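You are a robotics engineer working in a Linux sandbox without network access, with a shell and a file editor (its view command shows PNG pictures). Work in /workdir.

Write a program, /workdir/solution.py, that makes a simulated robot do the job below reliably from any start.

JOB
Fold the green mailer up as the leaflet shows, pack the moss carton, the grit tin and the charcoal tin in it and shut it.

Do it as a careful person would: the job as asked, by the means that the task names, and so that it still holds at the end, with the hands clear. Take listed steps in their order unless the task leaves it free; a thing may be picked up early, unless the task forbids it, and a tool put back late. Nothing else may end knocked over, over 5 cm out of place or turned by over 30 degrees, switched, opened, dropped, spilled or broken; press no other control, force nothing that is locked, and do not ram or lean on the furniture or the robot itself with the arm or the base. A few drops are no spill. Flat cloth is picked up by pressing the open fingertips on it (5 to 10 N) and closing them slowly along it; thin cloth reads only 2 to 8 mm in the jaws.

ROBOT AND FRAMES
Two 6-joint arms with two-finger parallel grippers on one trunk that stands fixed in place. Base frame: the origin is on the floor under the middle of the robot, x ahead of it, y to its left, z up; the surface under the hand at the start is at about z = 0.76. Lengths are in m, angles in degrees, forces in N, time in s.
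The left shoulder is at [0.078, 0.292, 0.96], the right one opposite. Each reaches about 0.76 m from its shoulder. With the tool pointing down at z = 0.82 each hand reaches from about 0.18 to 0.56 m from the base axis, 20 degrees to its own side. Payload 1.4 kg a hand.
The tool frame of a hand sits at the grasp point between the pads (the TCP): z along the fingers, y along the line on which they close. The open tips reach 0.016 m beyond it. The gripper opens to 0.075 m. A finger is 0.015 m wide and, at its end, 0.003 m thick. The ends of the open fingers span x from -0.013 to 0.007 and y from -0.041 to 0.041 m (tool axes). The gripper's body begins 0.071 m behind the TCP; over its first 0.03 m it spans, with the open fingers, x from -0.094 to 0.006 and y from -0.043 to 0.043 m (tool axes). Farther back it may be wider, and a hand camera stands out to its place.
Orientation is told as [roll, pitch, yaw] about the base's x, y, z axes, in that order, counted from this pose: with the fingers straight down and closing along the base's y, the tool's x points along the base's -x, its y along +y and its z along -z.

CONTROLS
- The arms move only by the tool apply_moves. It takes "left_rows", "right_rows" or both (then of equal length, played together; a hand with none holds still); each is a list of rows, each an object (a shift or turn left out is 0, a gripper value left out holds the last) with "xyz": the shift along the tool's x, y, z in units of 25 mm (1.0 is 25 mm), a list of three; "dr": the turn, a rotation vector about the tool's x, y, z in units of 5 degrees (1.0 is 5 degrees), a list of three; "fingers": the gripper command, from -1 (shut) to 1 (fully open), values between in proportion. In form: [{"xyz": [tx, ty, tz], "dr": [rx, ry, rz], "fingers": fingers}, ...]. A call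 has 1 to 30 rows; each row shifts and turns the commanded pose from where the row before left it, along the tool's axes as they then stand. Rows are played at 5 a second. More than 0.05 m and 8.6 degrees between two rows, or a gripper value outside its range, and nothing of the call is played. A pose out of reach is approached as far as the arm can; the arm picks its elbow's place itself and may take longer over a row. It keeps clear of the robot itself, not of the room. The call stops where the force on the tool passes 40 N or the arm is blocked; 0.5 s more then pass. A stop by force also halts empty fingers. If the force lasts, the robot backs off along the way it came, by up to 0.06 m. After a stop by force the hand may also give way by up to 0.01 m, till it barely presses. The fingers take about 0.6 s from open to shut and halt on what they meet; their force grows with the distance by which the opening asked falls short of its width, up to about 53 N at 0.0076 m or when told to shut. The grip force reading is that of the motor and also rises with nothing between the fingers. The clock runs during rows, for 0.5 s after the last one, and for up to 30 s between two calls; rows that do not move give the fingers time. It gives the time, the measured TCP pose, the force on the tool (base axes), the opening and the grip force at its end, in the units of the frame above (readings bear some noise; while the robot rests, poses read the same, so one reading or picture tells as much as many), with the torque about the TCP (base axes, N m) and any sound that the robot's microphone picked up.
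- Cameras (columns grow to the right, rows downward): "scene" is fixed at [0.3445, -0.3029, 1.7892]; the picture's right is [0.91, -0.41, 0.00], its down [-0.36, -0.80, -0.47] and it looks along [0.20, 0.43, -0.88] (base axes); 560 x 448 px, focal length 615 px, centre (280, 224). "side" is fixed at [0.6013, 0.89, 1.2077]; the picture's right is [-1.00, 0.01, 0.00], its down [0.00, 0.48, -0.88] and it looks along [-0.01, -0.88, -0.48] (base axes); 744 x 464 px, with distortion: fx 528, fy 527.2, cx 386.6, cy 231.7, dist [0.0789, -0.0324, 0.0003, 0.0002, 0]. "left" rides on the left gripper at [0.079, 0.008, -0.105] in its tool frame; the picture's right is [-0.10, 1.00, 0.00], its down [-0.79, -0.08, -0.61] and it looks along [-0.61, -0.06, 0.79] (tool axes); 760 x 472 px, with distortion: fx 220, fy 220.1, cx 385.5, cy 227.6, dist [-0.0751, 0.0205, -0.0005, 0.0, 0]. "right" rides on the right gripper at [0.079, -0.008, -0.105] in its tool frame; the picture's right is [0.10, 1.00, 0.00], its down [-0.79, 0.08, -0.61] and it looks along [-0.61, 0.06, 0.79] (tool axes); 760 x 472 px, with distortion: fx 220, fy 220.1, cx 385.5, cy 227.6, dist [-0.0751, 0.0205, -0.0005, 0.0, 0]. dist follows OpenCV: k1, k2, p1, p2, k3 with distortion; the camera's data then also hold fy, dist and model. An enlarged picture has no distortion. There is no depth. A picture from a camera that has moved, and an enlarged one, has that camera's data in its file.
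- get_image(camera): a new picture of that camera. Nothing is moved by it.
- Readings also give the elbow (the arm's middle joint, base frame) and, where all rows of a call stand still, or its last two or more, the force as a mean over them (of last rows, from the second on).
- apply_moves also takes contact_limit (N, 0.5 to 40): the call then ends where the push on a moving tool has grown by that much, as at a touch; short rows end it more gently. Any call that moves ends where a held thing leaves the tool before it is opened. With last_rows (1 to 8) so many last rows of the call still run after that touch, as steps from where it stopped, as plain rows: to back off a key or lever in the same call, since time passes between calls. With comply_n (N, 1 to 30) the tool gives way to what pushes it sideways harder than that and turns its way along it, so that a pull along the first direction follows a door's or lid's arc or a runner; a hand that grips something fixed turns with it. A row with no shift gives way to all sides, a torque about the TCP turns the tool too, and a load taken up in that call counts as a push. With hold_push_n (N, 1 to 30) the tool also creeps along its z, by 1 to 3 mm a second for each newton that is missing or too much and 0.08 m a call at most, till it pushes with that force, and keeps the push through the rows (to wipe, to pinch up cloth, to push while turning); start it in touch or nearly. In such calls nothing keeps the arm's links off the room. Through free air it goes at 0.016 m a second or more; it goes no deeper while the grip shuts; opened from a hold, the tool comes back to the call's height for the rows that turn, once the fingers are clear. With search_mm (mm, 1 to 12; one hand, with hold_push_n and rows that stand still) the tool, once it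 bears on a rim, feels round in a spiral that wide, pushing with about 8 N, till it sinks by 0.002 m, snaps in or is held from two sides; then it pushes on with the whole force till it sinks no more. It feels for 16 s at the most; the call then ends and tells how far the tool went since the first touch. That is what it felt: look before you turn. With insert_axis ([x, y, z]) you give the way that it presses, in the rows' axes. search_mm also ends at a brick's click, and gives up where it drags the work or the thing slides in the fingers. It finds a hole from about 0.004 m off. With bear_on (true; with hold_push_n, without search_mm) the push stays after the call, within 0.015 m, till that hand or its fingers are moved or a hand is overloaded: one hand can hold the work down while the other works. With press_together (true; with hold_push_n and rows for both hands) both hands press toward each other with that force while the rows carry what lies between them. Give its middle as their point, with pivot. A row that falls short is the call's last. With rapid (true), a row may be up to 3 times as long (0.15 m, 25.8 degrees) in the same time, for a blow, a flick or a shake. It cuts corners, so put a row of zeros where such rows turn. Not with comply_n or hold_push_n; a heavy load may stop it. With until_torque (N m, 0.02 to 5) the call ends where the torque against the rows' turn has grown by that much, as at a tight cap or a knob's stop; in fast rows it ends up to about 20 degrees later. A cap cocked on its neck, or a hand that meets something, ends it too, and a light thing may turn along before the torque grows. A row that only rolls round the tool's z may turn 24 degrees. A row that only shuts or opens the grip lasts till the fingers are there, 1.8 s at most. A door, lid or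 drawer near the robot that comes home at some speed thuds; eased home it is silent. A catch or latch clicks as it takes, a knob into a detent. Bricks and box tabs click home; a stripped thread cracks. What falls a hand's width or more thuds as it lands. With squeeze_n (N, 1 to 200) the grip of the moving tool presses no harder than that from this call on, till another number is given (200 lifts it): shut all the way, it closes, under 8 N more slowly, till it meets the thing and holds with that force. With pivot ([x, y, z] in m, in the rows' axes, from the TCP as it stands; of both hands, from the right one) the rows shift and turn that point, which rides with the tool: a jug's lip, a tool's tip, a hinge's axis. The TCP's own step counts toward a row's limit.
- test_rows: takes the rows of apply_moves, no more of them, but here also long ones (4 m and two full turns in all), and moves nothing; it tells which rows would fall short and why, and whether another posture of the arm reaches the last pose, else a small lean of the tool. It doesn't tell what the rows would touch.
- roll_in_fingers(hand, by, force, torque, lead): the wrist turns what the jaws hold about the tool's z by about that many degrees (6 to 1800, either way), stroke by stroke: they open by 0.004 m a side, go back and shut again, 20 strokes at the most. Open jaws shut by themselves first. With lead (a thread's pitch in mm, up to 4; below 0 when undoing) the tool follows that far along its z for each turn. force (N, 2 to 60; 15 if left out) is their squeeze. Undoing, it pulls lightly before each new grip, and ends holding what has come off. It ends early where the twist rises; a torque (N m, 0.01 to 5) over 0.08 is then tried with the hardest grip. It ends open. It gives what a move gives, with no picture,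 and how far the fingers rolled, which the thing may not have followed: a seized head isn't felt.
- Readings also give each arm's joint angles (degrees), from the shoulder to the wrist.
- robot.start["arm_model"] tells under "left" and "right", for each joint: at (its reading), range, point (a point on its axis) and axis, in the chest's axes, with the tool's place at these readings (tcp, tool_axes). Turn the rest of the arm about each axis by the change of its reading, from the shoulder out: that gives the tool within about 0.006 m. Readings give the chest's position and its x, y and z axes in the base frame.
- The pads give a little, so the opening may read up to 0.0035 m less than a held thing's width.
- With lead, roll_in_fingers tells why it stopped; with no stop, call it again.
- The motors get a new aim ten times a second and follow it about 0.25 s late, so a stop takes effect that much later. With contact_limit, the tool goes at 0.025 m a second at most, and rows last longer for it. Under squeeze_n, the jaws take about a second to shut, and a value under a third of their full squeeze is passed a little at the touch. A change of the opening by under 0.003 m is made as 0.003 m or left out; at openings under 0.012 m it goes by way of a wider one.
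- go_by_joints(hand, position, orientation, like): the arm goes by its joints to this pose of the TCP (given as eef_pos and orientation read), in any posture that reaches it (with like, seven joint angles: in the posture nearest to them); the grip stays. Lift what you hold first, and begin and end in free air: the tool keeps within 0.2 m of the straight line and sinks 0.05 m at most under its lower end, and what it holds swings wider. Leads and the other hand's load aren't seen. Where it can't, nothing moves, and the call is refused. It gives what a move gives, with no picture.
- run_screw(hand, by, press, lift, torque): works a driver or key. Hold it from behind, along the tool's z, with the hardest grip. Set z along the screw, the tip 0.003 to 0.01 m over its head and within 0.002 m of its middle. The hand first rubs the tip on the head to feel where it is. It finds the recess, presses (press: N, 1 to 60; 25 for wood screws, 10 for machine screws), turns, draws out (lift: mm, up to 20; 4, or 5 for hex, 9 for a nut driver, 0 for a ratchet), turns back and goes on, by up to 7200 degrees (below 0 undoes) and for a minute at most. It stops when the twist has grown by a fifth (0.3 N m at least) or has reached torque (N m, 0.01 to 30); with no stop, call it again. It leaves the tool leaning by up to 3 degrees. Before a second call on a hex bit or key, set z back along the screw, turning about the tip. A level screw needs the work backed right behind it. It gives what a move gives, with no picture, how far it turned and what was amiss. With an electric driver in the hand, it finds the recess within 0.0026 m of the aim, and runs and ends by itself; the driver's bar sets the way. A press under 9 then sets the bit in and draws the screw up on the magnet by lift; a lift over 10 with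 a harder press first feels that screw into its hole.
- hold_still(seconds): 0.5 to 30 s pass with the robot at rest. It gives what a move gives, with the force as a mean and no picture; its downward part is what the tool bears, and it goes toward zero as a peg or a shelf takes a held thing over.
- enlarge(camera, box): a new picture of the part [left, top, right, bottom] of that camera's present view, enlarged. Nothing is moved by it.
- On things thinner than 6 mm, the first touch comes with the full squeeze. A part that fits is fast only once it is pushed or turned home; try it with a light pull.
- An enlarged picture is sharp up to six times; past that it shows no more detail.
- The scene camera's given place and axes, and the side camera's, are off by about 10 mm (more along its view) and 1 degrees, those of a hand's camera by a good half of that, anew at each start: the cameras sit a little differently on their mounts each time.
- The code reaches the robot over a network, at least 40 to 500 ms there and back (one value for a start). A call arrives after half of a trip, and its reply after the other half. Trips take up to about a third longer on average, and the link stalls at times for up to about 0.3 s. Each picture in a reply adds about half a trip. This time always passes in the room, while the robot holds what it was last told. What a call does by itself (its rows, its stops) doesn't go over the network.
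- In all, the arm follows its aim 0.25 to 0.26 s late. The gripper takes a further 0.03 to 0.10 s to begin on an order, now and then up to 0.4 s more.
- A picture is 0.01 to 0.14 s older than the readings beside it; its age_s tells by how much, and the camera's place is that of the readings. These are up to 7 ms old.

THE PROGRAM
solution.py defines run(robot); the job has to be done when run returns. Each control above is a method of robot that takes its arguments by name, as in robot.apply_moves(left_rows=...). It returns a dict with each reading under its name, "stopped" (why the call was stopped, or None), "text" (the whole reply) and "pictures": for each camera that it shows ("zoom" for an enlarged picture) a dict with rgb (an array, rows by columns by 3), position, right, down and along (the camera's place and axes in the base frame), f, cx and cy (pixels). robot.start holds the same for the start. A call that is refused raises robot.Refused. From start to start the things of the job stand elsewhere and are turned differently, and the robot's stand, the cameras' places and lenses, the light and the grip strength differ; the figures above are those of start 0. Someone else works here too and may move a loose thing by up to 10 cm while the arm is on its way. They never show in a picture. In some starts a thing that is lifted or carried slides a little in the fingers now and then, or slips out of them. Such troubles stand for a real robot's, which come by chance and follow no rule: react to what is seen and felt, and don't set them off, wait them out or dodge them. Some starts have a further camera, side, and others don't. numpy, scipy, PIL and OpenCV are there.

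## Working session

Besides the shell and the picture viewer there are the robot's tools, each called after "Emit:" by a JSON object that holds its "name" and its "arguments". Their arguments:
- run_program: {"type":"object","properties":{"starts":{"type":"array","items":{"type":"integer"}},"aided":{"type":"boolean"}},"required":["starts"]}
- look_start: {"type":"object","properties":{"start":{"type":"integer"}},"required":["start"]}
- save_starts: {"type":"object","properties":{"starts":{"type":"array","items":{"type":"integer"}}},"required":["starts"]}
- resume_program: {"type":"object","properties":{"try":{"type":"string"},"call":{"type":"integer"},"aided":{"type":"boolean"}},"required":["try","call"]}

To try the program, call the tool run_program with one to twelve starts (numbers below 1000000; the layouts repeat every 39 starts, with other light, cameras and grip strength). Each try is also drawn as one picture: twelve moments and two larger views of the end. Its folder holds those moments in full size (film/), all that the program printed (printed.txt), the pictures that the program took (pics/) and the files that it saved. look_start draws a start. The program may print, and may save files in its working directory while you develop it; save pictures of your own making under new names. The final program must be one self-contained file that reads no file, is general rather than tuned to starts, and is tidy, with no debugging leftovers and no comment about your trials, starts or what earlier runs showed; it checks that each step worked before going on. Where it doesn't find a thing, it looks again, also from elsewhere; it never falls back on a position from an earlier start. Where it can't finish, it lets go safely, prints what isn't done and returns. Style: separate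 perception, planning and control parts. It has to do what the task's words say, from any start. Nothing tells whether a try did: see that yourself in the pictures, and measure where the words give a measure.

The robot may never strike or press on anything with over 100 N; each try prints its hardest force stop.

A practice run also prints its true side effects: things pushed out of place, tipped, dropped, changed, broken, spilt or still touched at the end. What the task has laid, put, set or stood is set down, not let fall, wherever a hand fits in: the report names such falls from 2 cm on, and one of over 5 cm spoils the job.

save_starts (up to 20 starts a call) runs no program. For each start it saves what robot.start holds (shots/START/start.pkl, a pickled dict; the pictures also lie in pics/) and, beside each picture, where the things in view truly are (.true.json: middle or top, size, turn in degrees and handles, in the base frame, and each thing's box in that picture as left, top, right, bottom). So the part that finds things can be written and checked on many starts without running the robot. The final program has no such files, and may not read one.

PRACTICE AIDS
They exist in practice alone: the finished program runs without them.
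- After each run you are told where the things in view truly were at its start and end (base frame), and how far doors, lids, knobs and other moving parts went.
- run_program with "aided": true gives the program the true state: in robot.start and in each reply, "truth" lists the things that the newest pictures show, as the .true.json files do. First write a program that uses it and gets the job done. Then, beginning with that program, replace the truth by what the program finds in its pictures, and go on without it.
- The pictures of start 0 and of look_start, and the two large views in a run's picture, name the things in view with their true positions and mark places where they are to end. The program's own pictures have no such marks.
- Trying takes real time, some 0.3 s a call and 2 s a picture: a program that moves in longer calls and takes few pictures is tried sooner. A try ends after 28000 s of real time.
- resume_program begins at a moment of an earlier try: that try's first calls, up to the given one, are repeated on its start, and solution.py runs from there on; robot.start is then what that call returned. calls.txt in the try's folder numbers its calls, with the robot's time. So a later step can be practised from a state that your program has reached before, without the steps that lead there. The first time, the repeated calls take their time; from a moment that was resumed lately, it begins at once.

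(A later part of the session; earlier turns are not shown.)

```bash
cd /workdir && cat src/a_geo.py
```

```text
"""Fold the green mailer, pack the three goods in it and shut it.

Parts: geometry and models, perception, planning, control, and the job itself.
Lengths are in metres and angles in degrees. The mailer's own frame has its origin under the
middle of its floor, with u (x) toward the lid, v (y) to the left and z up.
"""
import functools
import itertools

import cv2
import numpy as np
from scipy.optimize import least_squares
from scipy.sparse.csgraph import dijkstra

# ======================================================================================
# Geometry and models
# ======================================================================================

SIDE = {'left': 1, 'right': -1}
OTHER = {'left': 'right', 'right': 'left'}
X, Y, Z = np.eye(3)
TABLE = 0.72
TABLE_WIDTH = 0.92
TRAY = np.array([0.13, 0.0575])


class Trouble(Exception):
    """A step could not be done."""


def mm(*values):
    return np.array(values, float) / 1000


def norm(v):
    return np.linalg.norm(v, axis=-1)


def unit(v):
    v = np.asarray(v, float)
    return v / np.maximum(norm(v), 1e-12)[..., None]


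def sind(angle):
    return np.sin(np.radians(angle))


def cosd(angle):
    return np.cos(np.radians(angle))


def turn(axis, angle):
    """Rotation matrices about one axis, for an angle or an array of angles."""
    cross = np.cross(np.eye(3), unit(axis))
    angle = np.asarray(angle, float)[..., None, None]
    return np.eye(3) + sind(angle) * cross + (1 - cosd(angle)) * (cross @ cross)


def frame(rotation=np.eye(3), place=np.zeros(3)):
    rotation, place = np.asarray(rotation), np.asarray(place)
    pose = np.zeros(np.broadcast_shapes(rotation.shape[:-2], place.shape[:-1]) + (4, 4))
    pose[..., :3, :3], pose[..., :3, 3], pose[..., 3, 3] = rotation, place, 1
    return pose


def rotate(rotation, vector):
    return (rotation[..., :3, :3] @ np.asarray(vector, float)[..., None])[..., 0]


def carry(pose, point):
    return rotate(pose, point) + pose[..., :3, 3]


def inverse(pose):
    back = np.swapaxes(pose[..., :3, :3], -1, -2)
    return frame(back, -rotate(back, pose[..., :3, 3]))


def hinge(point, axis, angle):
    """The motion that turns about a line."""
    rotation = turn(axis, angle)
    return frame(rotation, point - rotate(rotation, point))


def motion(shift_and_turn):
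    """A pose from a shift and a rotation vector in degrees."""
    spin = np.asarray(shift_and_turn[3:], float)
    return frame(cv2.Rodrigues(np.radians(spin))[0], shift_and_turn[:3])


def difference(start, end):
    """The shift and rotation vector that lead from one pose to another, in the first's axes."""
    step = inverse(start) @ end
    return np.r_[step[:3, 3], np.degrees(cv2.Rodrigues(step[:3, :3].copy())[0].ravel())]


def blend(start, end, share):
    return start @ motion(difference(start, end) * share)


def on_table(x, y, yaw):
    return frame(turn(Z, yaw), [x, y, TABLE])


def yaw_of(pose):
    return np.degrees(np.arctan2(pose[1, 0], pose[0, 0]))


def wrap(angle, period=360):
    return (angle + period / 2) % period - period / 2


def beads(start, end, radius, count):
    """A row of spheres (x, y, z, radius) in metres, from millimetres."""
    return np.c_[np.linspace(start, end, count), np.full(count, radius)] / 1000


TIP = mm(0, 0, 16)
WIDE = 0.075
FINGER_BALLS = np.array([
    (-4, 1.5, 14.5, 1.7), (4, 1.5, 14.5, 1.7), (4, 2, 6, 2.3), (-4, 2, 6, 2.3), (-12, 2, 6, 2.3),
    (3, 3, -4, 3.3), (-8, 3, -4, 3.3), (-19, 3, -4, 3.3), (1, 4, -16, 5), (-13, 4, -16, 5),
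    (-27, 4, -16, 5), (-1, 6, -30, 7.5), (-19, 6, -30, 7.5), (-37, 6, -30, 7.5), (-3, 10, -45, 10),
    (-20, 10, -45, 10), (-37, 10, -45, 10), (-54, 10, -47, 10), (-4, 12, -59, 11),
    (-24, 12, -59, 11), (-44, 12, -59, 11), (-65, 12, -58, 11), (-85, 12, -61, 10)]) / 1000
HAND_BALLS = np.vstack([
    *[beads([-82, y, -74], [-7, y, -74], 16, 4) for y in (-27, 0, 27)],
    beads([-44, 0, -140], [-44, 0, -95], 30, 3), beads([-83, 0, -97], [-83, 0, -97], 17, 1),
    beads([-10, 0, -122], [60, 0, -122], 9, 6), beads([85, 0, -121], [85, 0, -121], 21, 1)])
FINGERS = 2 * len(FINGER_BALLS)
GRIPPER = FINGERS + len(HAND_BALLS)


def gripper_balls(opening):
    """Spheres that fill the gripper, in the tool frame; the fingers come first."""
    finger = FINGER_BALLS + [0, opening / 2, 0, 0]
    return np.vstack([finger, finger * [1, -1, 1, 1], HAND_BALLS])


class Arm:
    """Kinematics of one arm, with the errors of its readings once they are measured."""

    LOW = np.array([-148, -88, 2, -88, 2, -118.])
    HIGH = np.array([173, 118, 175, 88, 178, 118.])
    DRAWN_AT = np.array([0, 0, 90, 90, 90, 0.])
    DOWN = np.diag([-1., 1, -1])
    STIFFNESS = np.radians([80, 80, 80, 10, 10, 10])  # N m per degree, seen by the readings
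    SAG = np.array([0.06, 0.06, 0.08, 0.3, 0.3, 0.3])  # degrees per N m, not seen by them
    FRICTION = np.array([0.1, 0.3, 0.15, 0.15, 0.18, 0.2])  # degrees by which joints stick
    MASSES = ((1, mm(80, 0, 1100), 1.4), (2, mm(200, 0, 1284), 1.0), (3, mm(360, 0, 1250), 0.47),
              (4, mm(325, 0, 1200), 0.4), (5, mm(315, 0, 1120), 0.7))
    LINK_BALLS = (
        (4, beads([325, 0, 1210], [325, 0, 1190], 32, 2)),
        (3, np.r_[beads([360, 0, 1275], [375, 0, 1240], 32, 2),
                  beads([375, 0, 1210], [400, 0, 1210], 38, 2)]),
        (2, np.r_[beads([325, -12, 1284], [325, 12, 1284], 36, 2),
                  beads([290, 0, 1284], [160, 0, 1284], 36, 4),
                  beads([120, 0, 1280], [80, 0, 1224], 45, 2)]),
        (1, beads([80, 0, 1224], [80, 0, 1066], 42, 4)))

    def __init__(self, hand):
        self.side = side = SIDE[hand]
        self.across = mm(0, 300 * side, 0)
        self.pivots = self.across + mm([60, 0, 919], [80, 0, 960], [80, 0, 1224], [325, 0, 1284],
                                       [325, 0, 1210], [325, 0, 1210])
        self.axes = np.array([-side * Z, Y, Y, Y, side * X, side * Z])
        self.flange = frame(self.DOWN, self.across + mm(281, 0, 1043.7))
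        self.offsets = np.zeros(6)
        self.base = np.eye(4)
        self.mount = None

    def links(self, joints):
        poses, pose = [], np.eye(4)
        for i in range(6):
            pose = pose @ hinge(self.pivots[i], self.axes[i], joints[..., i] - self.DRAWN_AT[i])
            poses.append(pose)
        return np.stack(poses, -3)

    def forward(self, joints):
        return self.links(joints)[..., 5, :, :] @ self.flange

    def solve(self, pose):
        """Joint angles of the ideal arm for tool poses; NaN where they are out of reach."""
        wrist = carry(pose, mm(-44, 0, -166.3)) - self.across - mm(60, 0, 960)
        heading = np.degrees(np.arctan2(wrist[..., 1], wrist[..., 0]))
        rotation = turn(Z, -heading) @ pose[..., :3, :3]
        pitch = np.degrees(np.arctan2(-rotation[..., 0, 2], -rotation[..., 2, 2]))
        roll = np.degrees(np.arcsin(np.clip(rotation[..., 1, 2], -1, 1)))
        rest = turn(X, -roll) @ turn(Y, -pitch) @ rotation @ self.DOWN
        spin = np.degrees(np.arctan2(rest[..., 1, 0], rest[..., 0, 0]))
        out = norm(wrist[..., :2]) - 0.02 + 0.074 * sind(pitch)
        up = wrist[..., 2] + 0.074 * cosd(pitch)
        upper, fore = 0.264, np.hypot(0.245, 0.06)
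        cosine = (out ** 2 + up ** 2 - upper ** 2 - fore ** 2) / (2 * upper * fore)
        bend = np.arccos(np.where(abs(cosine) <= 1, cosine, np.nan))
        shoulder = np.degrees(np.arctan2(out, up)
                              - np.arctan2(fore * np.sin(bend), upper + fore * np.cos(bend)))
        elbow = np.degrees(bend + np.arctan2(0.06, 0.245))
        return np.stack([-self.side * heading, shoulder, elbow, 180 + pitch - shoulder - elbow,
                         90 + self.side * roll, self.side * spin], -1)

    def torques(self, joints, force=np.zeros(3), point=TIP):
        """Joint torques of the arm's weight, and of a force on a point of the tool."""
        links = self.links(joints)
        pivots, axes = carry(links, self.pivots), rotate(links, self.axes)

        def moments(place, load):
            return (np.cross(place[..., None, :] - pivots, load[..., None, :]) * axes).sum(-1)

        weight = sum(moments(carry(links[..., i, :, :], centre + self.across), -9.81 * mass * Z)
                     * (np.arange(6) <= i) for i, centre, mass in self.MASSES)
        return weight, moments(carry(links[..., 5, :, :] @ self.flange, point), np.asarray(force))

    def true_joints(self, read_pose, force=np.zeros(3)):
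        joints = self.solve(read_pose)
        return joints + self.offsets + self.SAG * sum(self.torques(joints, force))

    def true_pose(self, read_pose, force=np.zeros(3)):
        return self.base @ self.forward(self.true_joints(read_pose, force))

    def joints_at(self, pose):
        return self.solve(inverse(self.base) @ pose)

    def motor_aim(self, pose, push=np.zeros(3), point=TIP):
        """The motors' aim that rests the tool at a true pose while it pushes with a force."""
        joints = self.joints_at(pose)
        weight, load = self.torques(joints, push, point)
        return joints - self.offsets - self.SAG * (weight - load) + load / self.STIFFNESS

    def exerted(self, aim, joints, point=TIP):
        """The force with which a point of the tool pushes, by how far the joints trail their aim."""
        levers = np.stack([self.torques(joints, axis, point)[1] for axis in np.eye(3)], 1)
        return np.linalg.lstsq(levers / (self.STIFFNESS * self.FRICTION)[:, None],
                               (aim - joints) / self.FRICTION, rcond=None)[0]

    def leeway(self, aim):
        """Degrees left to the nearest joint limit or to the stretched elbow."""
        room = np.minimum(aim - self.LOW, self.HIGH - aim).min(-1)
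        return np.nan_to_num(np.minimum(room, (aim[..., 2] - 20) / 2), nan=-90)

    def balls(self, joints, opening):
        """Centres and radii of the spheres that fill gripper and arm."""
        links = self.base @ self.links(joints)
        parts = [(links[..., 5, :, :] @ self.flange, gripper_balls(opening))]
        parts += [(links[..., i, :, :], balls + [*self.across, 0]) for i, balls in self.LINK_BALLS]
        centres = [balls[:, :3] @ np.swapaxes(pose[..., :3, :3], -1, -2) + pose[..., None, :3, 3]
                   for pose, balls in parts]
        return np.concatenate(centres, -2), np.concatenate([balls[:, 3] for _, balls in parts])


CARD = 0.003


class Panel:
    """A flat piece of the mailer: its parent, hinge and outline as they lie in the blank."""

    def __init__(self, parent, point, axis, outline):
        self.parent = parent
        self.point, self.axis = mm(*point, 0), np.array([*axis, 0.])
        self.outline = np.c_[mm(*outline), np.zeros(len(outline))]
        self.normals = np.cross(unit(np.roll(self.outline, -1, 0) - self.outline), Z)
        self.reach = (self.outline * self.normals).sum(1)

    def outside(self, points):
        """How far points, given in the panel's frame, lie beyond its outline."""
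        return (points @ self.normals.T - self.reach).max(-1)


def mailer_panels():
    def band(u0, u1, v):
        return [(u0, -v), (u1, -v), (u1, v), (u0, v)]

    def strip(v0, v1, u0, u1):
        return [(-u0, v0), (u0, v0), (u1, v1), (-u1, v1)]

    tuck = [(230.5, 77.5), (268, 77.5), (278, 74.5), (285, 67.5), (288, 58)]
    ear = [(60, 90), (118.8, 90), (117.2, 117), (103.6, 142.5), (63.5, 142.5), (60, 139)]
    wing = [(123.5, 83), (223, 83), (203.5, 137.7), (169, 137.7), (152.5, 126.3), (137.5, 113),
            (127.5, 98)]
    panels = {
        'floor': Panel(None, (0, 0), (1, 0), band(-56.5, 56.5, 93.3)),
        'front': Panel('floor', (-56.5, 0), (0, 1), band(-120.7, -56.5, 90)),
        'back': Panel('floor', (56.5, 0), (0, -1), band(56.5, 121.5, 90)),
        'lid': Panel('back', (121.5, 0), (0, -1), band(121.5, 230.5, 83)),
        'tuck': Panel('lid', (230.5, 0), (0, -1), [(u, -v) for u, v in tuck] + tuck[::-1])}
    paired = {
        'front ear': ('front', 90, [(-u, v) for u, v in ear[::-1]]),
        'back ear': ('back', 90, ear),
        'outer': ('floor', 93.3, strip(93.3, 158.3, 57.5, 57.5)),
        'top': ('outer', 158.3, strip(158.3, 165.2, 54, 54)),
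        'inner': ('top', 165.2, strip(165.2, 227.6, 54, 50.6)),
        'wing': ('lid', 83, wing)}
    for hand, side in SIDE.items():
        for name, (parent, v, outline) in paired.items():
            panels[f'{hand} {name}'] = Panel(
                f'{hand} {parent}' if parent in paired else parent, (0, side * v), (side, 0),
                [(u, side * w) for u, w in outline[::side]])
    return panels


PANELS = mailer_panels()


class Mailer:
    """The mailer's pose and the angles of its creases (0 is flat)."""

    def __init__(self, pose, angles=None):
        self.pose = pose
        self.angles = dict.fromkeys(list(PANELS)[1:], 0.) | (angles or {})
        self.frames = {'floor': pose @ frame(place=CARD / 2 * Z)}
        for name, angle in self.angles.items():
            panel = PANELS[name]
            self.frames[name] = self.frames[panel.parent] @ hinge(panel.point, panel.axis, angle)

    def folded(self, angles):
        return Mailer(self.pose, self.angles | angles)

    def moved(self, pose):
        return Mailer(pose, self.angles)

    def at(self, u, v, z=0, panel=None):
        """A place in millimetres of the mailer's frame, or of a panel as it lay in the blank."""
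        return carry(self.frames[panel] if panel else self.pose, mm(u, v, z))

    def along(self, direction):
        return rotate(self.pose, direction)
```

```bash
cd /workdir && cat src/c_plan.py
```

```text
# ======================================================================================
# Planning
# ======================================================================================

class Block:
    """A box that the arms keep a distance from."""

    def __init__(self, low, high, distance, pose=np.eye(4)):
        self.low, self.high, self.distance, self.pose = np.array(low), np.array(high), distance, pose

    def gaps(self, points):
        local = (points - self.pose[:3, 3]) @ self.pose[:3, :3]
        beyond = np.maximum(self.low - local, local - self.high)
        return norm(np.maximum(beyond, 0)) + np.minimum(beyond.max(-1), 0) - self.distance


BEAM = Block([-0.2, -0.43, 0.83], [0.185, 0.43, 0.893], 0.008)


class Room:
    """The table's edges, the tray, and the blocks that stand for what is around them."""

    def __init__(self, front, left, tray=None):
        self.front, self.left, self.tray = front, left, tray
        self.table = Block([front - 0.02, -2, 0], [2, 2, TABLE], 0)
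        self.around = [BEAM, Block([-1, left + 0.01, 0], [2, 2, 0.93], 0.008),
                       Block([-1, -2, 0], [2, left - TABLE_WIDTH - 0.02, 0.9], 0.008),
                       Block([front + 0.5, -2, 0], [2, 2, 1.05], 0)]
        self.on_tray = [] if tray is None else [Block([*-TRAY, 0], [*TRAY, 0.028], 0.003, tray)]

    def spare(self, mailer):
        """The least room between the mailer and the tray, the leaflet or the table's left end."""
        outline = EDGES.placed(mailer, Z)[0]
        return min(self.on_tray[0].gaps(outline).min(), self.front + 0.525 - outline[:, 0].max(),
                   self.left + 0.01 - outline[:, 1].max())

    def prying_place(self, blank):
        """The nearest place for the blank at which the fingers get at its front edge."""
        def flaw(shift):
            moved = blank.moved(frame(place=shift) @ blank.pose)
            edge = min(moved.at(-120.7, v)[0] for v in (-40, 40))
            return (norm(shift) + 20 * (max(0.29 - edge, 0) + max(0.004 - self.spare(moved), 0)
                                        + max(self.front + 0.07 - moved.pose[0, 3], 0))
                    + 4 * max(moved.pose[0, 3] - 0.42, 0))

        return min((mm(x, y, 0) for x in range(-100, 170, 10) for y in (0, -30, 30, 60)), key=flaw)

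    def work_place(self, mailer, yaw):
        """The pose that is best for both hands: close to the tray, and well on the table."""
        x = np.clip(0.41, self.front + 0.075, self.front + 0.22)
        poses = [on_table(x, y, yaw) for y in np.arange(0.4, -0.01, -0.005)]
        clear = [self.on_tray[0].gaps(EDGES.placed(mailer.moved(pose), Z)[0]).min() > 0.022 for pose in poses]
        return poses[max(np.argmin(clear + [False]) - 1, 0)]


def lean(pitch, roll, spin):
    """A tool orientation that points forward by pitch and to the left by roll."""
    return turn(Y, -np.asarray(pitch)) @ turn(X, roll) @ turn(Z, spin) @ Arm.DOWN


def around(best, reach, step=10):
    """Values near a preferred one, each with its cost."""
    return [(best + k * step, (k * step / 30) ** 2) for k in range(-(reach // step), reach // step + 1)]


def either(*values):
    return [(value, 0) for value in values]


def postures(pose, pitches, rolls, spins):
    """Tool orientations in a frame and their costs, from choices of pitch, roll and spin."""
    choices = np.array(list(itertools.product(pitches, rolls, spins)))
    return pose[:3, :3] @ lean(*choices[..., 0].T), choices[..., 1].sum(1)


def any_posture():
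    """Tool orientations that lean any way, and their costs."""
    choices = [(tilt, heading, spin) for tilt in (0, 15, 30, 40, 50, 60)
               for heading in range(0, 360, {0: 360, 15: 45}.get(tilt, 20)) for spin in range(-150, 151, 30)]
    tilt, heading, spin = np.array(choices, float).T
    return turn(Z, heading) @ lean(tilt, 0, spin - heading), (tilt / 45) ** 2 + (spin / 150) ** 2


ANY_POSTURE = any_posture()


class Way:
    """A waypoint of the fingers, and the mailer as it stands when they are there.

    push is the force to exert; touch names the panels that the fingers may meet; facing is the
    direction in which the place lies from the shut tips; swing turns the tool with its work;
    point is the part of the tool that is meant.
    """

    def __init__(self, place, mailer, opening=0., push=np.zeros(3), touch=(), facing=np.zeros(3),
                 swing=np.eye(3), point=TIP, speed=0.08, dwell=0.):
        self.place, self.mailer, self.opening, self.push = place, mailer, opening, push
        self.touch, self.facing, self.swing, self.point = touch, facing, swing, point
        self.speed, self.dwell = speed, dwell

    def but(self, **changes):
        return Way(**vars(self) | changes)

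    def poses(self, rotations):
        rotations = self.swing @ rotations
        bulk = abs(self.facing @ rotations) @ mm(6, 2.5, 0)
        return frame(rotations, self.place - bulk[..., None] * self.facing - rotations @ self.point)


class Stroke:
    """Waypoints of one hand with the tool orientation that was chosen for them."""

    def __init__(self, hand, ways, rotation, margin=0., cost=0.):
        self.hand, self.ways, self.rotation, self.margin = hand, ways, rotation, margin
        self.score = min(margin, 0.008) - 0.002 * cost
        self.poses = np.array([way.poses(rotation) for way in ways])

    def part(self, start, end=None):
        return Stroke(self.hand, self.ways[start:end], self.rotation)

    def shifted(self, shift):
        stroke = self.part(0)
        stroke.poses = frame(place=shift) @ self.poses
        return stroke


def sphere_gaps(centres, radii, others, other_radii):
    """The least gap from each of several sets of spheres to another set."""
    squares = (centres ** 2).sum(-1)[..., None] + (others ** 2).sum(-1) - 2 * centres @ others.T
    return (np.sqrt(np.maximum(squares, 0)) - radii[:, None] - other_radii).min((-1, -2))


class Planner:
    """Chooses orientations and paths that are within reach and clear of everything."""

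    APART = 0.028
    TOLERANCE = 0.002

    def __init__(self, arms, room):
        self.arms, self.room = arms, room
        self.random = np.random.default_rng(0)
        depth = TIP[2] - gripper_balls(0)[:, 2]
        self.keep = np.full(len(arms['left'].balls(Arm.DRAWN_AT, 0)[1]), 0.015)
        self.keep[:GRIPPER] = np.minimum(0.08 * depth - 0.001, 0.008)

    def margins(self, hand, joints, opening, mailer, other, touch=(), keep=None):
        """How much more room than needed the arm has at each of several postures."""
        centres, radii = self.arms[hand].balls(joints, opening)
        needed = radii + (self.keep if keep is None else keep)
        gaps = np.min([block.gaps(centres) for block in self.room.around], 0)
        near = np.min([block.gaps(centres) for block in [self.room.table] + self.room.on_tray], 0)
        first = FINGERS if 'table' in touch else 0
        gaps[:, first:] = np.minimum(gaps, near)[:, first:]
        for name, pose in mailer.frames.items():
            part = slice(FINGERS if name in touch else 0, -8)
            local = (centres[:, part] - pose[:3, 3]) @ pose[:3, :3]
            gap = np.hypot(np.maximum(PANELS[name].outside(local), 0), local[..., 2]) - CARD / 2
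            gaps[:, part] = np.minimum(gaps[:, part], gap)
        itself = (norm(centres[:, -12:] - centres[:, GRIPPER - 1, None]) - radii[-12:]).min(1) - 0.04
        least = np.minimum((gaps - needed).min(1), itself)
        if other is not None:
            least = np.minimum(least, sphere_gaps(centres, radii, *other) - self.APART)
        return least

    def swept(self, stroke):
        """The spheres that an arm fills in the course of a stroke."""
        arm = self.arms[stroke.hand]
        parts = [arm.balls(arm.joints_at(pose), way.opening) for pose, way in zip(stroke.poses, stroke.ways)]
        return tuple(np.concatenate(part) for part in zip(*parts))

    def strokes(self, hand, ways, choices, other=None):
        """All orientations in which a hand can follow waypoints, the best one first."""
        arm, (rotations, costs) = self.arms[hand], choices
        margins = np.full(len(costs), np.inf)
        for way in ways:
            aims = arm.motor_aim(way.poses(rotations), way.push, way.point)
            free = arm.leeway(arm.joints_at(way.poses(rotations)))
            margins = np.minimum(margins, np.minimum(arm.leeway(aims), free) / 1000 - 0.005)
        for way in [ways[-1], *ways[:-1]]:
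            alive = margins > -self.TOLERANCE
            if alive.any():
                joints = arm.joints_at(way.poses(rotations[alive]))
                margins[alive] = np.minimum(margins[alive], self.margins(
                    hand, joints, way.opening, way.mailer, other, way.touch))
        best = np.argsort(0.002 * costs - np.minimum(margins, 0.008))
        best = best[margins[best] > -self.TOLERANCE][:60]
        return [Stroke(hand, ways, rotations[i], margins[i], costs[i]) for i in best]

    def team(self, holds, *tasks):
        """The best stroke to hold with, and for each task the best stroke that is clear of it."""
        def thinned(strokes, count):
            return [(s, self.swept(Stroke(s.hand, s.ways[::-2], s.rotation) if len(s.ways) > 5 else s))
                    for s in strokes[:count // 2] + strokes[count // 2::max(1, 2 * len(strokes) // count)]]

        tasks = [thinned(strokes, 24) for strokes in tasks]
        best, best_score = None, -np.inf
        for hold, held in thinned(holds, 60):
            if hold.score + sum(task[0][0].score for task in tasks) <= best_score:
                break
            team, score = [hold], hold.score
            for task in tasks:
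                pick, pick_score = None, -np.inf
                for work, balls in task:
                    if work.score > pick_score:
                        spare = sphere_gaps(*balls, *held) - self.APART
                        if spare > 0 and work.score + min(spare - 0.015, 0) / 2 > pick_score:
                            pick, pick_score = work, work.score + min(spare - 0.015, 0) / 2
                team, score = team + [pick], score + pick_score
            if score > best_score:
                best, best_score = team, score
        if best is None:
            raise Trouble('the hands would be in the way of each other')
        return best

    def path(self, hand, start, goal, opening, mailer, other):
        """Closely spaced joint angles that lead from one posture to another, or None."""
        arm = self.arms[hand]
        ends = np.array([start, goal])
        poses = arm.base @ arm.forward(ends)
        keep = np.maximum(self.keep + 0.008, 0.014)
        allowed = np.minimum(self.margins(hand, ends, opening, mailer, other, keep=keep), 0) - 0.002

        def clear(joints):
            tips = carry(arm.base @ arm.forward(joints), TIP)
            bound = (allowed + 0.15 * norm(tips[:, None] - carry(poses, TIP))).min(1)
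            return self.margins(hand, joints, opening, mailer, other, keep=keep) >= np.minimum(bound, 0)

        def travel(joints, others):
            return norm(arm.balls(joints, 0)[0][..., ::9, :] - arm.balls(others, 0)[0][..., ::9, :]).max(-1)

        def leg(a, b, spacing):
            return np.linspace(a, b, int(travel(a, b) / spacing) + 2)

        if clear(leg(start, goal, 0.008)).all():
            return leg(start, goal, 0.02)
        for count, scatter in ((40, 1), (120, 1.5), (240, 2.5)):
            nodes = self.stopovers(arm, ends, poses, count, scatter)
            nodes = np.vstack([ends, nodes[clear(nodes)]])
            marks = arm.balls(nodes, 0)[0][:, ::9]
            lengths = norm(marks[:, None] - marks).max(-1) + 0.03
            checked = set()
            for _ in range(6 * count):
                before = dijkstra(lengths, indices=1, return_predecessors=True)[1]
                if before[0] < 0:
                    break
                route = [0]
                while route[-1] != 1:
                    route.append(before[route[-1]])
                for i, j in zip(route, route[1:]):
                    if (i, j) not in checked and not clear(leg(nodes[i], nodes[j], 0.008)).all():
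                        lengths[i, j] = lengths[j, i] = np.inf
                        break
                    checked.add((i, j))
                else:
                    return np.vstack([leg(nodes[i], nodes[j], 0.02) for i, j in zip(route, route[1:])])
        return None

    def survey_poses(self, hand, blank, seat, other, count=6):
        """Poses like those of the work, as unlike as can be, from which a hand sees the blank."""
        arm, draw = self.arms[hand], lambda low, high: self.random.uniform(low, high, 600)
        rotations = lean(draw(-15, 40), -arm.side * draw(-10, 55), draw(-100, 100))
        tips = np.c_[draw(0.32, 0.55), blank.pose[1, 3] + draw(-0.14, 0.14), TABLE + draw(0.07, 0.15)]
        poses = frame(rotations, tips - rotations @ TIP)
        poses = poses[arm.leeway(arm.solve(poses)) > 10]
        poses = poses[self.margins(hand, arm.solve(poses), WIDE, blank, other) > 0.03]
        rays = unit(carry(inverse(poses @ seat)[:, None], carry(blank.pose, EDGES.points[EDGES.cut][::6])))
        seen = ((abs(rays[..., 0]) < 1.5 * rays[..., 2]) & (abs(rays[..., 1]) < 0.95 * rays[..., 2])).mean(1)
        poses = poses[np.argsort(-seen)[:max(count, len(poses) // 2)]]
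        joints = arm.solve(poses) * [1.5, 1, 1, 1, 1, 0.5]
        chosen = [0]
        while len(chosen) < count:
            chosen.append(norm(joints[:, None] - joints[chosen]).min(1).argmax())
        return poses[sorted(chosen, key=lambda i: joints[i, 5])]

    def stopovers(self, arm, ends, poses, count, scatter):
        """Postures to pass through: drawn back from either end, or raised between them."""
        drawn = [frame(place=distance * way) @ pose for pose in poses
                 for way in (Z, -pose[:3, 2], unit(Z - pose[:3, 2]), unit(Z - X), unit(Z + arm.side * Y))
                 for distance in (0.03, 0.06, 0.1, 0.16, 0.22)]
        shares = np.clip(self.random.uniform(-0.3, 1.3, (count, 1)), 0, 1)
        joints = ends[0] + shares * (ends[1] - ends[0])
        joints[:, 3:] += self.random.normal(0, 10 * scatter, (count, 3))
        shifts = self.random.normal([-0.02, 0.03 * arm.side, 0.08], 0.04 * scatter, (count, 3))
        nodes = arm.joints_at(np.vstack([drawn, frame(place=shifts) @ arm.base @ arm.forward(joints)]))
        return nodes[arm.leeway(nodes) > 3]


CREASE = 0.9  # N m that one metre of fresh crease takes before it gives
SET = 0.52  # share of a fold that stays when it is let go
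HOLD = 0.026
GENTLE = 0.022  # m/s at which a tip may meet the table


def resistance(name, radius, start, angle):
    """The force, at a distance from a crease that rests at one angle, that holds it at another."""
    share = np.clip((angle - start) / max(20, 1.5 * start), 0, 1 - max(angle, 0) / 400)
    return share * CREASE * np.ptp(PANELS[name].outline @ PANELS[name].axis) / radius


def press_ways(mailer, spot, force, later=(), opening=0.):
    """Come down on a flat panel and press on it, clear of the mailer's later states too."""
    place, down, touch = mailer.at(*spot, 3), -Z * (opening == 0), ['floor', 'left outer', 'right outer', 'table']
    landed = Way(place, mailer, opening, -2 * Z, touch, down, speed=GENTLE)
    return [Way(place + 0.025 * Z, mailer, opening), landed.but(place=place + 0.005 * Z, push=0 * Z, speed=0.06), landed,
            *(landed.but(mailer=state, push=-force * Z, speed=0.06) for state in (mailer, *later))]


def drag_ways(mailer, shift):
    """Press on the flat blank and slide it along, against its friction on the table."""
    ways = press_ways(mailer, (0, 0), 10)
    start, moved = ways[-1], mailer.moved(frame(place=shift) @ mailer.pose)
    pulls = [(0, mailer, 5), (1, moved, 5), (1, moved, 0)]
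    return [*ways, *(Way(start.place + share * shift, state, 0, start.push + pull * unit(shift), start.touch, -Z)
                     for share, state, pull in pulls), Way(start.place + shift + 0.02 * Z, moved)]


def front_grip_ways(mailer, v, angles=()):
    """Come down over the front wall, grip it and turn it to the given angles."""
    def way(angle, height=36, opening=0., state=None):
        turned = mailer.folded({'front': angle})
        return Way(turned.at(-56.5 - height, v, 0, 'front'), state or turned, opening, touch=['front'] * (height < 60),
                   swing=turn(mailer.along(Y), angle - 90))

    start = mailer.angles['front']
    taken = start + np.clip(90 - start, -5, 10)
    return [way(taken, 78, HOLD, mailer), way(taken, 36, HOLD), way(taken), *map(way, angles)]


def carried(way, move):
    """The waypoint of a gripping hand after it has moved the mailer."""
    return Way(carry(move, way.place), way.mailer.moved(move @ way.mailer.pose), touch=way.touch,
               swing=move[:3, :3] @ way.swing)


def fold_ways(mailer, name, spot, goal, touch=(), sag=0., dwell=0.5):
    """Push a panel round its crease with the shut tips, hold it there, and let it spring back.

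    Where the fingers' flanks may touch the panels, the tips pass lower by up to sag.
    """
    panel, start = PANELS[name], mailer.angles[name]
    radius = norm(np.cross(mm(*spot, 0) - panel.point, panel.axis))
    rest = max(start, SET * goal)

    def way(angle, standoff=0., loaded_from=start):
        state = mailer.folded({name: angle})
        facing = state.frames[name][:3, 2]
        place = state.at(*spot, panel=name) - facing * (CARD / 2 + standoff) - sag * cosd(min(angle, 90)) * Z
        flank = [name] if standoff == 0 and goal - angle > 45 else []
        return Way(place, state, push=resistance(name, radius, loaded_from, angle) * facing,
                   touch=[*touch, *flank], facing=facing)

    angles = np.linspace(start, goal, int((goal - start) / 20) + 2)
    return [way(start, 0.02 + sag), *map(way, angles[:-1]), way(goal).but(dwell=dwell),
            way((goal + rest) / 2, 0, rest), way(rest, 0, rest), way(rest, 0.014 + sag, rest)]


def lever_ways(mailer, v, finger):
    """Stand one finger on the floor, pinch the front wall's edge with the other, and tip the hand."""
    far = TIP - finger * 0.035 * Y

    def way(angle, height=0, force=0, reach=0, opening=WIDE, speed=0.05):
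        swing = turn(mailer.along(Y), angle)
        return Way(mailer.at(-51.5, v, 3 + height) - swing @ mailer.along(mm(reach, 0, 0)),
                   mailer.folded({'front': angle}), opening, -force * Z, ['floor', 'front', 'table'],
                   swing=swing, point=far + finger * mm(0, reach, 0), speed=speed)

    return [way(0, 25), way(0, 5), way(0, 0, 2, 36, speed=GENTLE), way(0, 0, 26, 14),
            *(way(a, 0, 24, -min(a, 14), 0, 0.03) for a in (4, 10, 16, 22, 27)),
            way(27, 0, 20), way(27), way(27, 30).but(mailer=mailer.folded({'front': 8}))]


def wedge_ways(mailer, v, finger, goal, dwell):
    """Raise the front wall from under its edge on the slanted inner face of an open finger."""
    opening, start = 0.055, max(mailer.angles['front'], 0)
    depth = 9 if start < 3 else np.clip(64 * sind(start) - 2, 5, 12)

    def way(angle, force=0., back=0., lower=depth, speed=0.05):
        out, up = mailer.along([-cosd(angle), 0, sind(angle)]), mailer.along([sind(angle), 0, cosd(angle)])
        on_edge = 0.0642 * out + mailer.along(mm(0.3 * lower, 0, -lower))
        on_face = 0.053 * out - CARD / 2 * up + mailer.along(mm(0, 0, 1.5))
        place = mailer.at(-56.5, v, 0) + on_edge + np.clip((angle - 50) / 30, 0, 1) * (on_face - on_edge)
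        grip = 2.8 / np.tan(np.radians(min(22 + angle, 90))) * (back == 0)
        return Way(place - mailer.along(mm(back, 0, 0)), mailer.folded({'front': angle}), opening,
                   force * up - grip * out, ['front', 'left front ear', 'right front ear', 'table'],
                   point=TIP + finger * opening / 2 * Y, speed=speed)

    rest = SET * goal + 8
    angles = [start, start + 4, *np.linspace(start + 12, goal, 8)]
    ways = [way(a, resistance('front', 0.055, start, a)) for a in angles]
    return [way(start, 0, 12, depth - 22), way(start, 0, 12, speed=GENTLE), *ways[:-1],
            ways[-1].but(dwell=dwell), way((goal + rest) / 2, 0.7), way(rest, 0, 16)]


def heave_ways(mailer, lifted, name, spot, goal, touch):
    """Slip the shut tips under the lifted mailer from one side, and swing a panel up on them."""
    under = mailer.at(*spot, 9)
    return [Way(under + mailer.along(mm(0, 45 * np.sign(spot[1]), 6)), lifted), Way(under, lifted, touch=touch),
            *fold_ways(mailer.folded({name: 5}), name, spot, goal, touch, 0.02)[2:]]


def roll_over_ways(mailer, hand, u):
    """Turn an inner wall over with one finger while the other keeps the outer wall up, then pinch."""
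    side = SIDE[hand]
    outer, top, inner = touch = [f'{hand} {part}' for part in ('outer', 'top', 'inner')]
    radius = 44

    def way(upright, turned, standoff=0.):
        state = mailer.folded({outer: upright, top: turned / 2, inner: turned / 2})
        facing = state.frames[inner][:3, 2]
        place = state.at(u, side * (165.2 + radius), -1.5 - standoff, inner)
        if upright + turned < 90:
            place = state.at(u, side * 227.6, 0, inner) + mailer.along(mm(0, side * (3 + standoff), -18))
        across = side * carry(inverse(mailer.pose), place)[1]
        opening = np.clip(0.0975 - across, 0.008, WIDE) if turned > 80 else 0.056
        return Way(place, state, opening, resistance(inner, radius / 1000, 0, turned / 2) * facing * (standoff == 0),
                   touch, point=TIP - side * opening / 2 * Y, speed=0.06)

    start, bent = mailer.angles[outer], mailer.angles[top] + mailer.angles[inner]
    return [way(start, bent, 16), *(way(a, bent) for a in np.linspace(start, 90, 4)),
            *(way(90, a) for a in (25, 50, 75, 100, 120, 140, 160))]
```

```bash
cd /workdir && cat src/d_ctl.py src/e_job.py
```

```text
# ======================================================================================
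# Control
# ======================================================================================

class Bump(Trouble):
    """A move was stopped before its end."""


class Hands:
    """Moves the two hands through true poses with given pushes, and takes the pictures."""

    def __init__(self, robot):
        self.robot, self.reading = robot, robot.start
        self.arms = {hand: Arm(hand) for hand in SIDE}
        self.aim = {hand: self.read_pose(hand) for hand in SIDE}
        self.opening = {hand: self.reading[f'{hand}_opening'] for hand in SIDE}
        self.push = {hand: np.zeros(3) for hand in SIDE}
        self.cameras = {}

    def read_pose(self, hand):
        roll, pitch, yaw = self.reading[f'{hand}_orientation']
        return frame(turn(Z, yaw) @ turn(Y, pitch) @ turn(X, roll) @ Arm.DOWN,
                     self.reading[f'{hand}_eef_pos'])

    def joints(self, hand):
        return self.arms[hand].true_joints(self.read_pose(hand), -self.push[hand])

    def pose(self, hand):
        return self.arms[hand].true_pose(self.read_pose(hand), -self.push[hand])

    def tip(self, hand, point=TIP):
        return carry(self.pose(hand), point)

    def force(self, hand, point=TIP):
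        arm = self.arms[hand]
        return arm.exerted(arm.solve(self.aim[hand]), arm.solve(self.read_pose(hand)), point)

    def width(self, hand):
        return self.reading[f'{hand}_opening']

    def balls(self, hand):
        return self.arms[hand].balls(self.joints(hand), self.width(hand))

    def view(self, camera, box=None):
        """A new picture, with the camera's pose as far as it has been measured."""
        if box is None:
            picture = self.robot.get_image(camera=camera)['pictures'][camera]
        else:
            picture = self.robot.enlarge(camera=camera, box=box)['pictures']['zoom']
        view = View(picture)
        if camera in self.cameras:
            view.pose = self.cameras[camera]
        elif camera in SIDE and self.arms[camera].mount is not None:
            view.pose = self.pose(camera) @ self.arms[camera].mount
        view.blockers = tuple(np.concatenate(part) for part in zip(*map(self.balls, SIDE)))
        return view

    def play(self, steps, rest=2, **options):
        """Play each hand's list of (motors' aim, opening), one row for each, and let them rest."""
        rows = {}
        for hand, aims in steps.items():
            rows[hand] = []
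            for aim, opening in aims:
                pose = self.arms[hand].forward(aim)
                step = difference(self.aim[hand], pose)
                rows[hand].append({'xyz': (step[:3] / 0.025).tolist(), 'dr': (step[3:] / 5).tolist(),
                                   'fingers': float(np.clip(2 * opening / WIDE - 1, -1, 1))})
                self.aim[hand], self.opening[hand] = pose, opening
        count = max(map(len, rows.values())) + rest
        for first in range(0, count, 30):
            self.reading = self.robot.apply_moves(**options, **{
                f'{hand}_rows': (part + [{}] * count)[first:min(first + 30, count)]
                for hand, part in rows.items()})
            if self.reading['stopped'] or 'approached as far as' in self.reading['text']:
                for hand in rows:
                    self.aim[hand], self.push[hand] = self.read_pose(hand), np.zeros(3)
                raise Bump(self.reading['stopped'] or 'a pose was out of reach')

    def rows_between(self, hand, start, end):
        step = difference(*self.arms[hand].forward(np.array([start, end])))
        return max(norm(step[:3]) / 0.036, norm(step[3:]) / 7.5)

    def travel(self, hand, path, opening, rest=1):
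        """Follow closely spaced joint angles through free air."""
        arm = self.arms[hand]
        aims = np.vstack([arm.solve(self.aim[hand]), arm.motor_aim(arm.base @ arm.forward(path[1:]))])
        times = np.cumsum([0] + [self.rows_between(hand, a, b) + 1e-6 for a, b in zip(aims, aims[1:])])
        count = int(times[-1] + 3)
        speeds = np.minimum(1, 0.35 * np.minimum(np.arange(count) + 1, count - np.arange(count)))
        ticks = np.cumsum(speeds) / speeds.sum() * times[-1]
        self.push[hand] = np.zeros(3)
        self.play({hand: [(np.array([np.interp(t, times, column) for column in aims.T]), opening)
                          for t in ticks]}, rest)

    def follow(self, *strokes, rest=2, **options):
        """Run strokes of one hand or of both, waypoint by waypoint and in step."""
        steps = {stroke.hand: [] for stroke in strokes}
        last = {hand: (self.arms[hand].solve(self.aim[hand]), self.opening[hand]) for hand in steps}
        for index in range(len(strokes[0].ways)):
            goals, count = {}, 1
            for stroke in strokes:
                hand, way, arm = stroke.hand, stroke.ways[index], self.arms[stroke.hand]
                aim = arm.motor_aim(stroke.poses[index], way.push, way.point)
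                if np.isnan(aim).any():
                    raise Trouble('a pose is out of reach')
                goals[hand], self.push[hand] = (aim, way.opening), way.push
                travel = norm(carry(arm.forward(aim) - arm.forward(last[hand][0]), TIP))
                count = max(count, self.rows_between(hand, last[hand][0], aim), 5 * travel / way.speed - 0.2)
            for hand, goal in goals.items():
                steps[hand] += zip(*(np.linspace(a, b, int(np.ceil(count)) + 1)[1:]
                                     for a, b in zip(last[hand], goal)))
            last = goals
        self.play(steps, rest, **options)

    def run(self, stroke):
        """Follow a stroke; where it dwells, make up for what the tip falls short, and wait."""
        done = 0
        for index, way in enumerate(stroke.ways):
            if way.dwell:
                self.follow(stroke.part(done, index + 1))
                short = carry(stroke.poses[index], way.point) - self.tip(stroke.hand, way.point)
                if norm(short) > 0.003:
                    self.follow(stroke.part(index, index + 1).shifted(unit(short) * min(norm(short), 0.012)))
                self.reading = self.robot.hold_still(seconds=way.dwell)
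                done = index + 1
        if done < len(stroke.ways):
            self.follow(stroke.part(done))

    def grip(self, hand, opening, rest=4, **options):
        self.play({hand: [(self.arms[hand].solve(self.aim[hand]), opening)]}, rest, **options)


# ======================================================================================
# The job
# ======================================================================================

PARK = {'left': frame(Arm.DOWN, [0.30, 0.37, 1.02]), 'right': frame(Arm.DOWN, [0.30, -0.35, 1.02])}
FAR_AWAY = Mailer(on_table(5, 0, 0))


class Job:
    def __init__(self, robot):
        self.hands = Hands(robot)
        self.arms = self.hands.arms
        start = {name: View(picture) for name, picture in robot.start['pictures'].items()}
        self.seats = {hand: inverse(self.hands.read_pose(hand)) @ start[hand].pose for hand in SIDE}
        self.planner = Planner(self.arms, Room(*find_table(start['scene'])))
        self.mailer = FAR_AWAY
        self.held = None

    def go(self, hand, pose, opening=None, rest=1):
        """Take a hand to a pose through free air."""
        opening = self.hands.opening[hand] if opening is None else opening
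        start, goal = self.hands.joints(hand), self.arms[hand].joints_at(pose)
        other = self.hands.balls(OTHER[hand])
        for width in (opening, self.hands.opening[hand]):
            path = self.planner.path(hand, start, goal, width, self.mailer, other)
            if path is not None:
                return self.hands.travel(hand, path, width, rest)
        raise Trouble(f'the {hand} hand finds no free way')

    def park(self, hand):
        self.go(hand, PARK[hand])

    def approach(self, stroke):
        self.go(stroke.hand, stroke.poses[0], stroke.ways[0].opening)

    def run_stroke(self, stroke):
        self.approach(stroke)
        self.hands.run(stroke)
        self.mailer = stroke.ways[-1].mailer

    def options(self, hand, variants, choices, other=None):
        strokes = [stroke for rank, ways in enumerate(variants)
                   for stroke in self.planner.strokes(hand, ways, (choices[0], choices[1] + 0.5 * rank), other)]
        if not strokes:
            raise Trouble(f'the {hand} hand cannot get at the mailer')
        return sorted(strokes, key=lambda stroke: -stroke.score)

    def choose(self, hand, variants, choices):
        """The best stroke that is clear of the other arm where it stands."""
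        return self.options(hand, variants, choices, self.hands.balls(OTHER[hand]))[0]

    def survey(self):
        """Find the blank, and measure the arms and cameras against it."""
        for hand in SIDE:
            self.park(hand)
        blank, _ = find_blank([self.hands.view('scene')])
        sightings, mounts = [], {}
        for hand in SIDE:
            views = []
            for pose in self.planner.survey_poses(hand, blank, self.seats[hand], self.hands.balls(OTHER[hand])):
                self.go(hand, pose, WIDE, rest=2)
                views.append(self.hands.view(hand))
                camera, information, fit = camera_from_blank(views[-1], blank, [0.02] * 3 + [3] * 3)
                if fit > 0.5:
                    sightings.append((hand, self.hands.read_pose(hand), camera, information))
            mounts[hand] = mount_from_fingers(views[:3], self.seats[hand])
            self.park(hand)
        self.mailer, self.misfit = calibrate(self.arms, sightings, mounts, self.seats, blank)
        scene = self.hands.view('scene')
        self.hands.cameras['scene'] = camera_from_blank(scene, self.mailer, [0.015] * 3 + [1.5] * 3, (14, 8, 5, 3, 2))[0]

    def lay_out(self):
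        """Slide the blank to where a finger gets at its front edge."""
        shift = self.planner.room.prying_place(self.mailer)
        goal = self.mailer.pose[:3, 3] + shift
        for _ in range(4):
            if norm(shift) < 0.009:
                return
            self.run_stroke(self.choose('left', [drag_ways(self.mailer, shift)], ANY_POSTURE))
            self.look()
            shift = goal - self.mailer.pose[:3, 3]

    def floor_holds(self, hand, later, spots=((20, 20), (20, 45), (-10, 20), (20, 65), (-10, 65), (-25, 65)), force=14):
        return self.options(hand, [press_ways(self.mailer, (u, SIDE[hand] * v), force, later) for u, v in spots], ANY_POSTURE)

    def hold_floor(self, stroke):
        self.approach(stroke)
        self.hands.follow(stroke.part(1, 4))
        self.held, self.hold_way = stroke, stroke.ways[3]

    def let_go(self):
        stroke, self.held = self.held, None
        way = self.hold_way
        loose = Way(way.place, way.mailer, stroke.ways[0].opening, facing=way.facing, swing=way.swing)
        clear = Way(way.place + way.swing @ stroke.ways[0].swing.T @ (stroke.ways[0].place - stroke.ways[1].place), way.mailer, loose.opening, swing=way.swing)
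        self.hands.follow(Stroke(stroke.hand, [loose], stroke.rotation), rest=3)
        self.hands.follow(Stroke(stroke.hand, [clear], stroke.rotation), rest=0)

    def edge_options(self, hand, build, pitches, other=None):
        strokes = [stroke for spin, v in itertools.product((-90, 90), SIDE[hand] * np.array([28, 50]))
                   for stroke in self.planner.strokes(hand, build(v, np.sign(spin)), postures(
                       self.mailer.pose, pitches, around(0, 20, 5), either(spin)), other)]
        if not strokes:
            raise Trouble('no finger gets at the front edge')
        return sorted(strokes, key=lambda stroke: -stroke.score)

    def lever(self, hand):
        """Bend the flat front wall up so far that a finger gets under it."""
        stroke = self.edge_options(hand, functools.partial(lever_ways, self.mailer), either(2.5),
                                   self.hands.balls(OTHER[hand]))[0]
        self.approach(stroke)
        self.hands.follow(stroke.part(0, 4))
        self.hands.grip(hand, 0, 6, squeeze_n=12)
        self.hands.follow(stroke.part(4, 9), rest=4)
        self.hands.follow(stroke.part(9), squeeze_n=200)
        self.mailer = stroke.ways[-1].mailer
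        self.look()

    def raise_front(self):
        hand = 'left' if yaw_of(self.mailer.pose) < 25 else 'right'
        overhang = self.mailer.at(-120.7, SIDE[hand] * 40)[0] < self.planner.room.front - 0.018
        for _ in range(3):
            if not overhang and self.mailer.angles['front'] < 6:
                self.lever(hand)
        works = self.edge_options(hand, lambda v, finger: wedge_ways(self.mailer, v, finger, 132, 20), around(22, 3, 3))
        hold, work = self.planner.team(self.floor_holds(
            OTHER[hand], [self.mailer.folded({'front': 135})], [(u, v) for u in (12, 24) for v in (0, 20, 45)], 22), works)
        self.park(hand)
        self.hold_floor(hold)
        self.run_stroke(work)
        self.look()
        self.park(hand)
        self.let_go()

    def carry_to(self, hand, pose):
        """Take the mailer by its front wall and slide it to a pose."""
        start = self.mailer.pose
        moves = [blend(start, pose, share) @ inverse(start) for share in np.linspace(0.25, 1, 4)]
        self.hold_wall(self.wall_grips(hand, moves=moves)[0], len(moves))
        self.look()

    def set_out(self):
        self.park('left')
        self.carry_to('right', self.planner.room.work_place(self.mailer, 12))
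        self.let_go()

    def wall_grips(self, hand, angles=(), moves=()):
        side = SIDE[hand]
        variants = []
        for v in (30, 55):
            ways = front_grip_ways(self.mailer, side * v, angles)
            variants.append(ways + [carried(ways[-1], move) for move in moves])
        return self.options(hand, variants, postures(self.mailer.pose, either(0), around(-side * 25, 30, 5), either(-90, 90)))

    def hold_wall(self, stroke, turns=0):
        self.approach(stroke)
        self.hands.follow(stroke.part(0, 2))
        self.hands.grip(stroke.hand, 0)
        self.hands.follow(stroke.part(2, 3 + turns))
        self.held, self.hold_way = stroke, stroke.ways[2 + turns]
        self.mailer = self.hold_way.mailer

    def rolled(self, side, angle, pivot):
        """The motion that raises one side of the mailer."""
        return hinge(self.mailer.at(0, -side * pivot), self.mailer.along(X), side * angle)

    def tilt(self, move):
        self.hands.follow(Stroke(self.held.hand, [carried(self.hold_way, move).but(speed=0.04)], self.held.rotation))

    def bear_down(self, force=12):
        self.hands.follow(Stroke(self.held.hand, [self.hold_way.but(push=-force * Z, speed=0.04)], self.held.rotation))

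    def side_holds(self, hand, later=()):
        side = SIDE[hand]
        return self.options(hand, [press_ways(self.mailer, (u, side * v), 16, later) for u in (-15, 5) for v in (145, 180)],
                            postures(self.mailer.pose, around(10, 30, 15), around(-side * 30, 20), around(0, 90, 30)))

    def raise_back(self):
        flat, roll = self.mailer, self.rolled(1, 10, 130)
        lifted = self.mailer.moved(roll @ self.mailer.pose)
        touch = ['lid', 'left wing', 'tuck']
        flat_hand = postures(self.mailer.pose, around(0, 30), around(-55, 10, 5), around(0, 45, 15))
        works = self.options('left', [heave_ways(self.mailer, lifted, 'back', (u, 105), 82, touch) for u in (190, 175)], flat_hand)
        hold, work = self.planner.team(self.floor_holds('right', [self.mailer.folded({'back': 84})]), works)
        grip = self.planner.team(self.wall_grips('right', moves=[roll]), [work.part(0, 2)])[0]
        self.hold_wall(grip)
        self.approach(work)
        self.tilt(roll)
        self.hands.follow(work.part(0, 2))
        self.tilt(np.eye(4))
        self.let_go()
        self.mailer = flat
        self.hold_floor(hold)
        self.hands.run(work.part(2))
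        self.mailer = work.ways[-1].mailer
        self.let_go()
        self.look()

    def finish_back(self):
        touch = ['lid', 'left wing', 'tuck']
        flat_hand = postures(self.mailer.pose, around(0, 30), around(-55, 10, 5), around(0, 45, 15))
        self.hold_floor(self.side_holds('right', [self.mailer.folded({'back': a}) for a in (100, 135)])[0])
        self.run_stroke(self.choose('left', [fold_ways(self.mailer, 'back', (u, 105), 134, touch, 0.02, 20) for u in (190, 175)], flat_hand))
        self.look()
        self.park('left')
        self.let_go()

    def turn_ears(self, hand):
        side = SIDE[hand]
        self.hold_wall(self.wall_grips(OTHER[hand], (88,), [self.rolled(side, 13, 110)])[0], 1)
        self.bear_down()
        self.look()
        for name, u in ((f'{hand} front ear', -90), (f'{hand} back ear', 85)):
            self.run_stroke(self.choose(hand, [fold_ways(self.mailer, name, (u, side * 128), 120)], ANY_POSTURE))
            self.look()
        self.park(hand)

    def left_ears(self):
        self.turn_ears('left')
        self.let_go()
        self.park('right')

    def right_ears(self):
        self.turn_ears('right')

    def raise_side(self, hand):
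        side = SIDE[hand]
        roll = self.rolled(side, 13, 110)
        lifted = self.mailer.moved(roll @ self.mailer.pose)
        touch = [f'{hand} {part}' for part in ('outer', 'top', 'inner', 'front ear', 'back ear')]
        work = self.choose(hand, [heave_ways(self.mailer, lifted, touch[0], (u, side * 200), 92, touch) for u in (-10, 10)],
                           postures(self.mailer.pose, around(10, 30), around(-side * 45, 10, 5), around(0, 90, 30)))
        self.approach(work)
        self.tilt(roll)
        self.hands.follow(work.part(0, 2))
        self.tilt(np.eye(4))
        self.bear_down()
        self.hands.run(work.part(2))
        self.mailer = work.ways[-1].mailer
        self.look()

    def roll_over(self, hand):
        ears = {f'{hand} {part} ear': 90 for part in ('front', 'back')}
        work = self.choose(hand, [roll_over_ways(self.mailer.folded(ears), hand, u) for u in (-10, 0, 10)],
                           postures(self.mailer.pose, around(25, 20, 5), around(0, 10, 5), either(0)))
        self.approach(work)
        for i in range(len(work.ways)):
            self.hands.follow(work.part(i, i + 1))
            if i > 3: peek(self, 'over%d' % i, hand, work.ways[i].point)
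        self.look()
        self.hands.grip(hand, 0, 6)
        self.look()
        self.hands.grip(hand, 0.03)
        self.look()
        self.mailer = self.mailer.folded({f'{hand} {part}': 90 for part in ('outer', 'top', 'inner')})
        self.park(hand)

    def right_side(self):
        self.raise_side('right')

    def right_over(self):
        self.roll_over('right')

    STEPS = ['survey', 'lay_out', 'raise_front', 'set_out', 'raise_back', 'finish_back', 'left_ears', 'right_ears', 'right_side', 'right_over']
```

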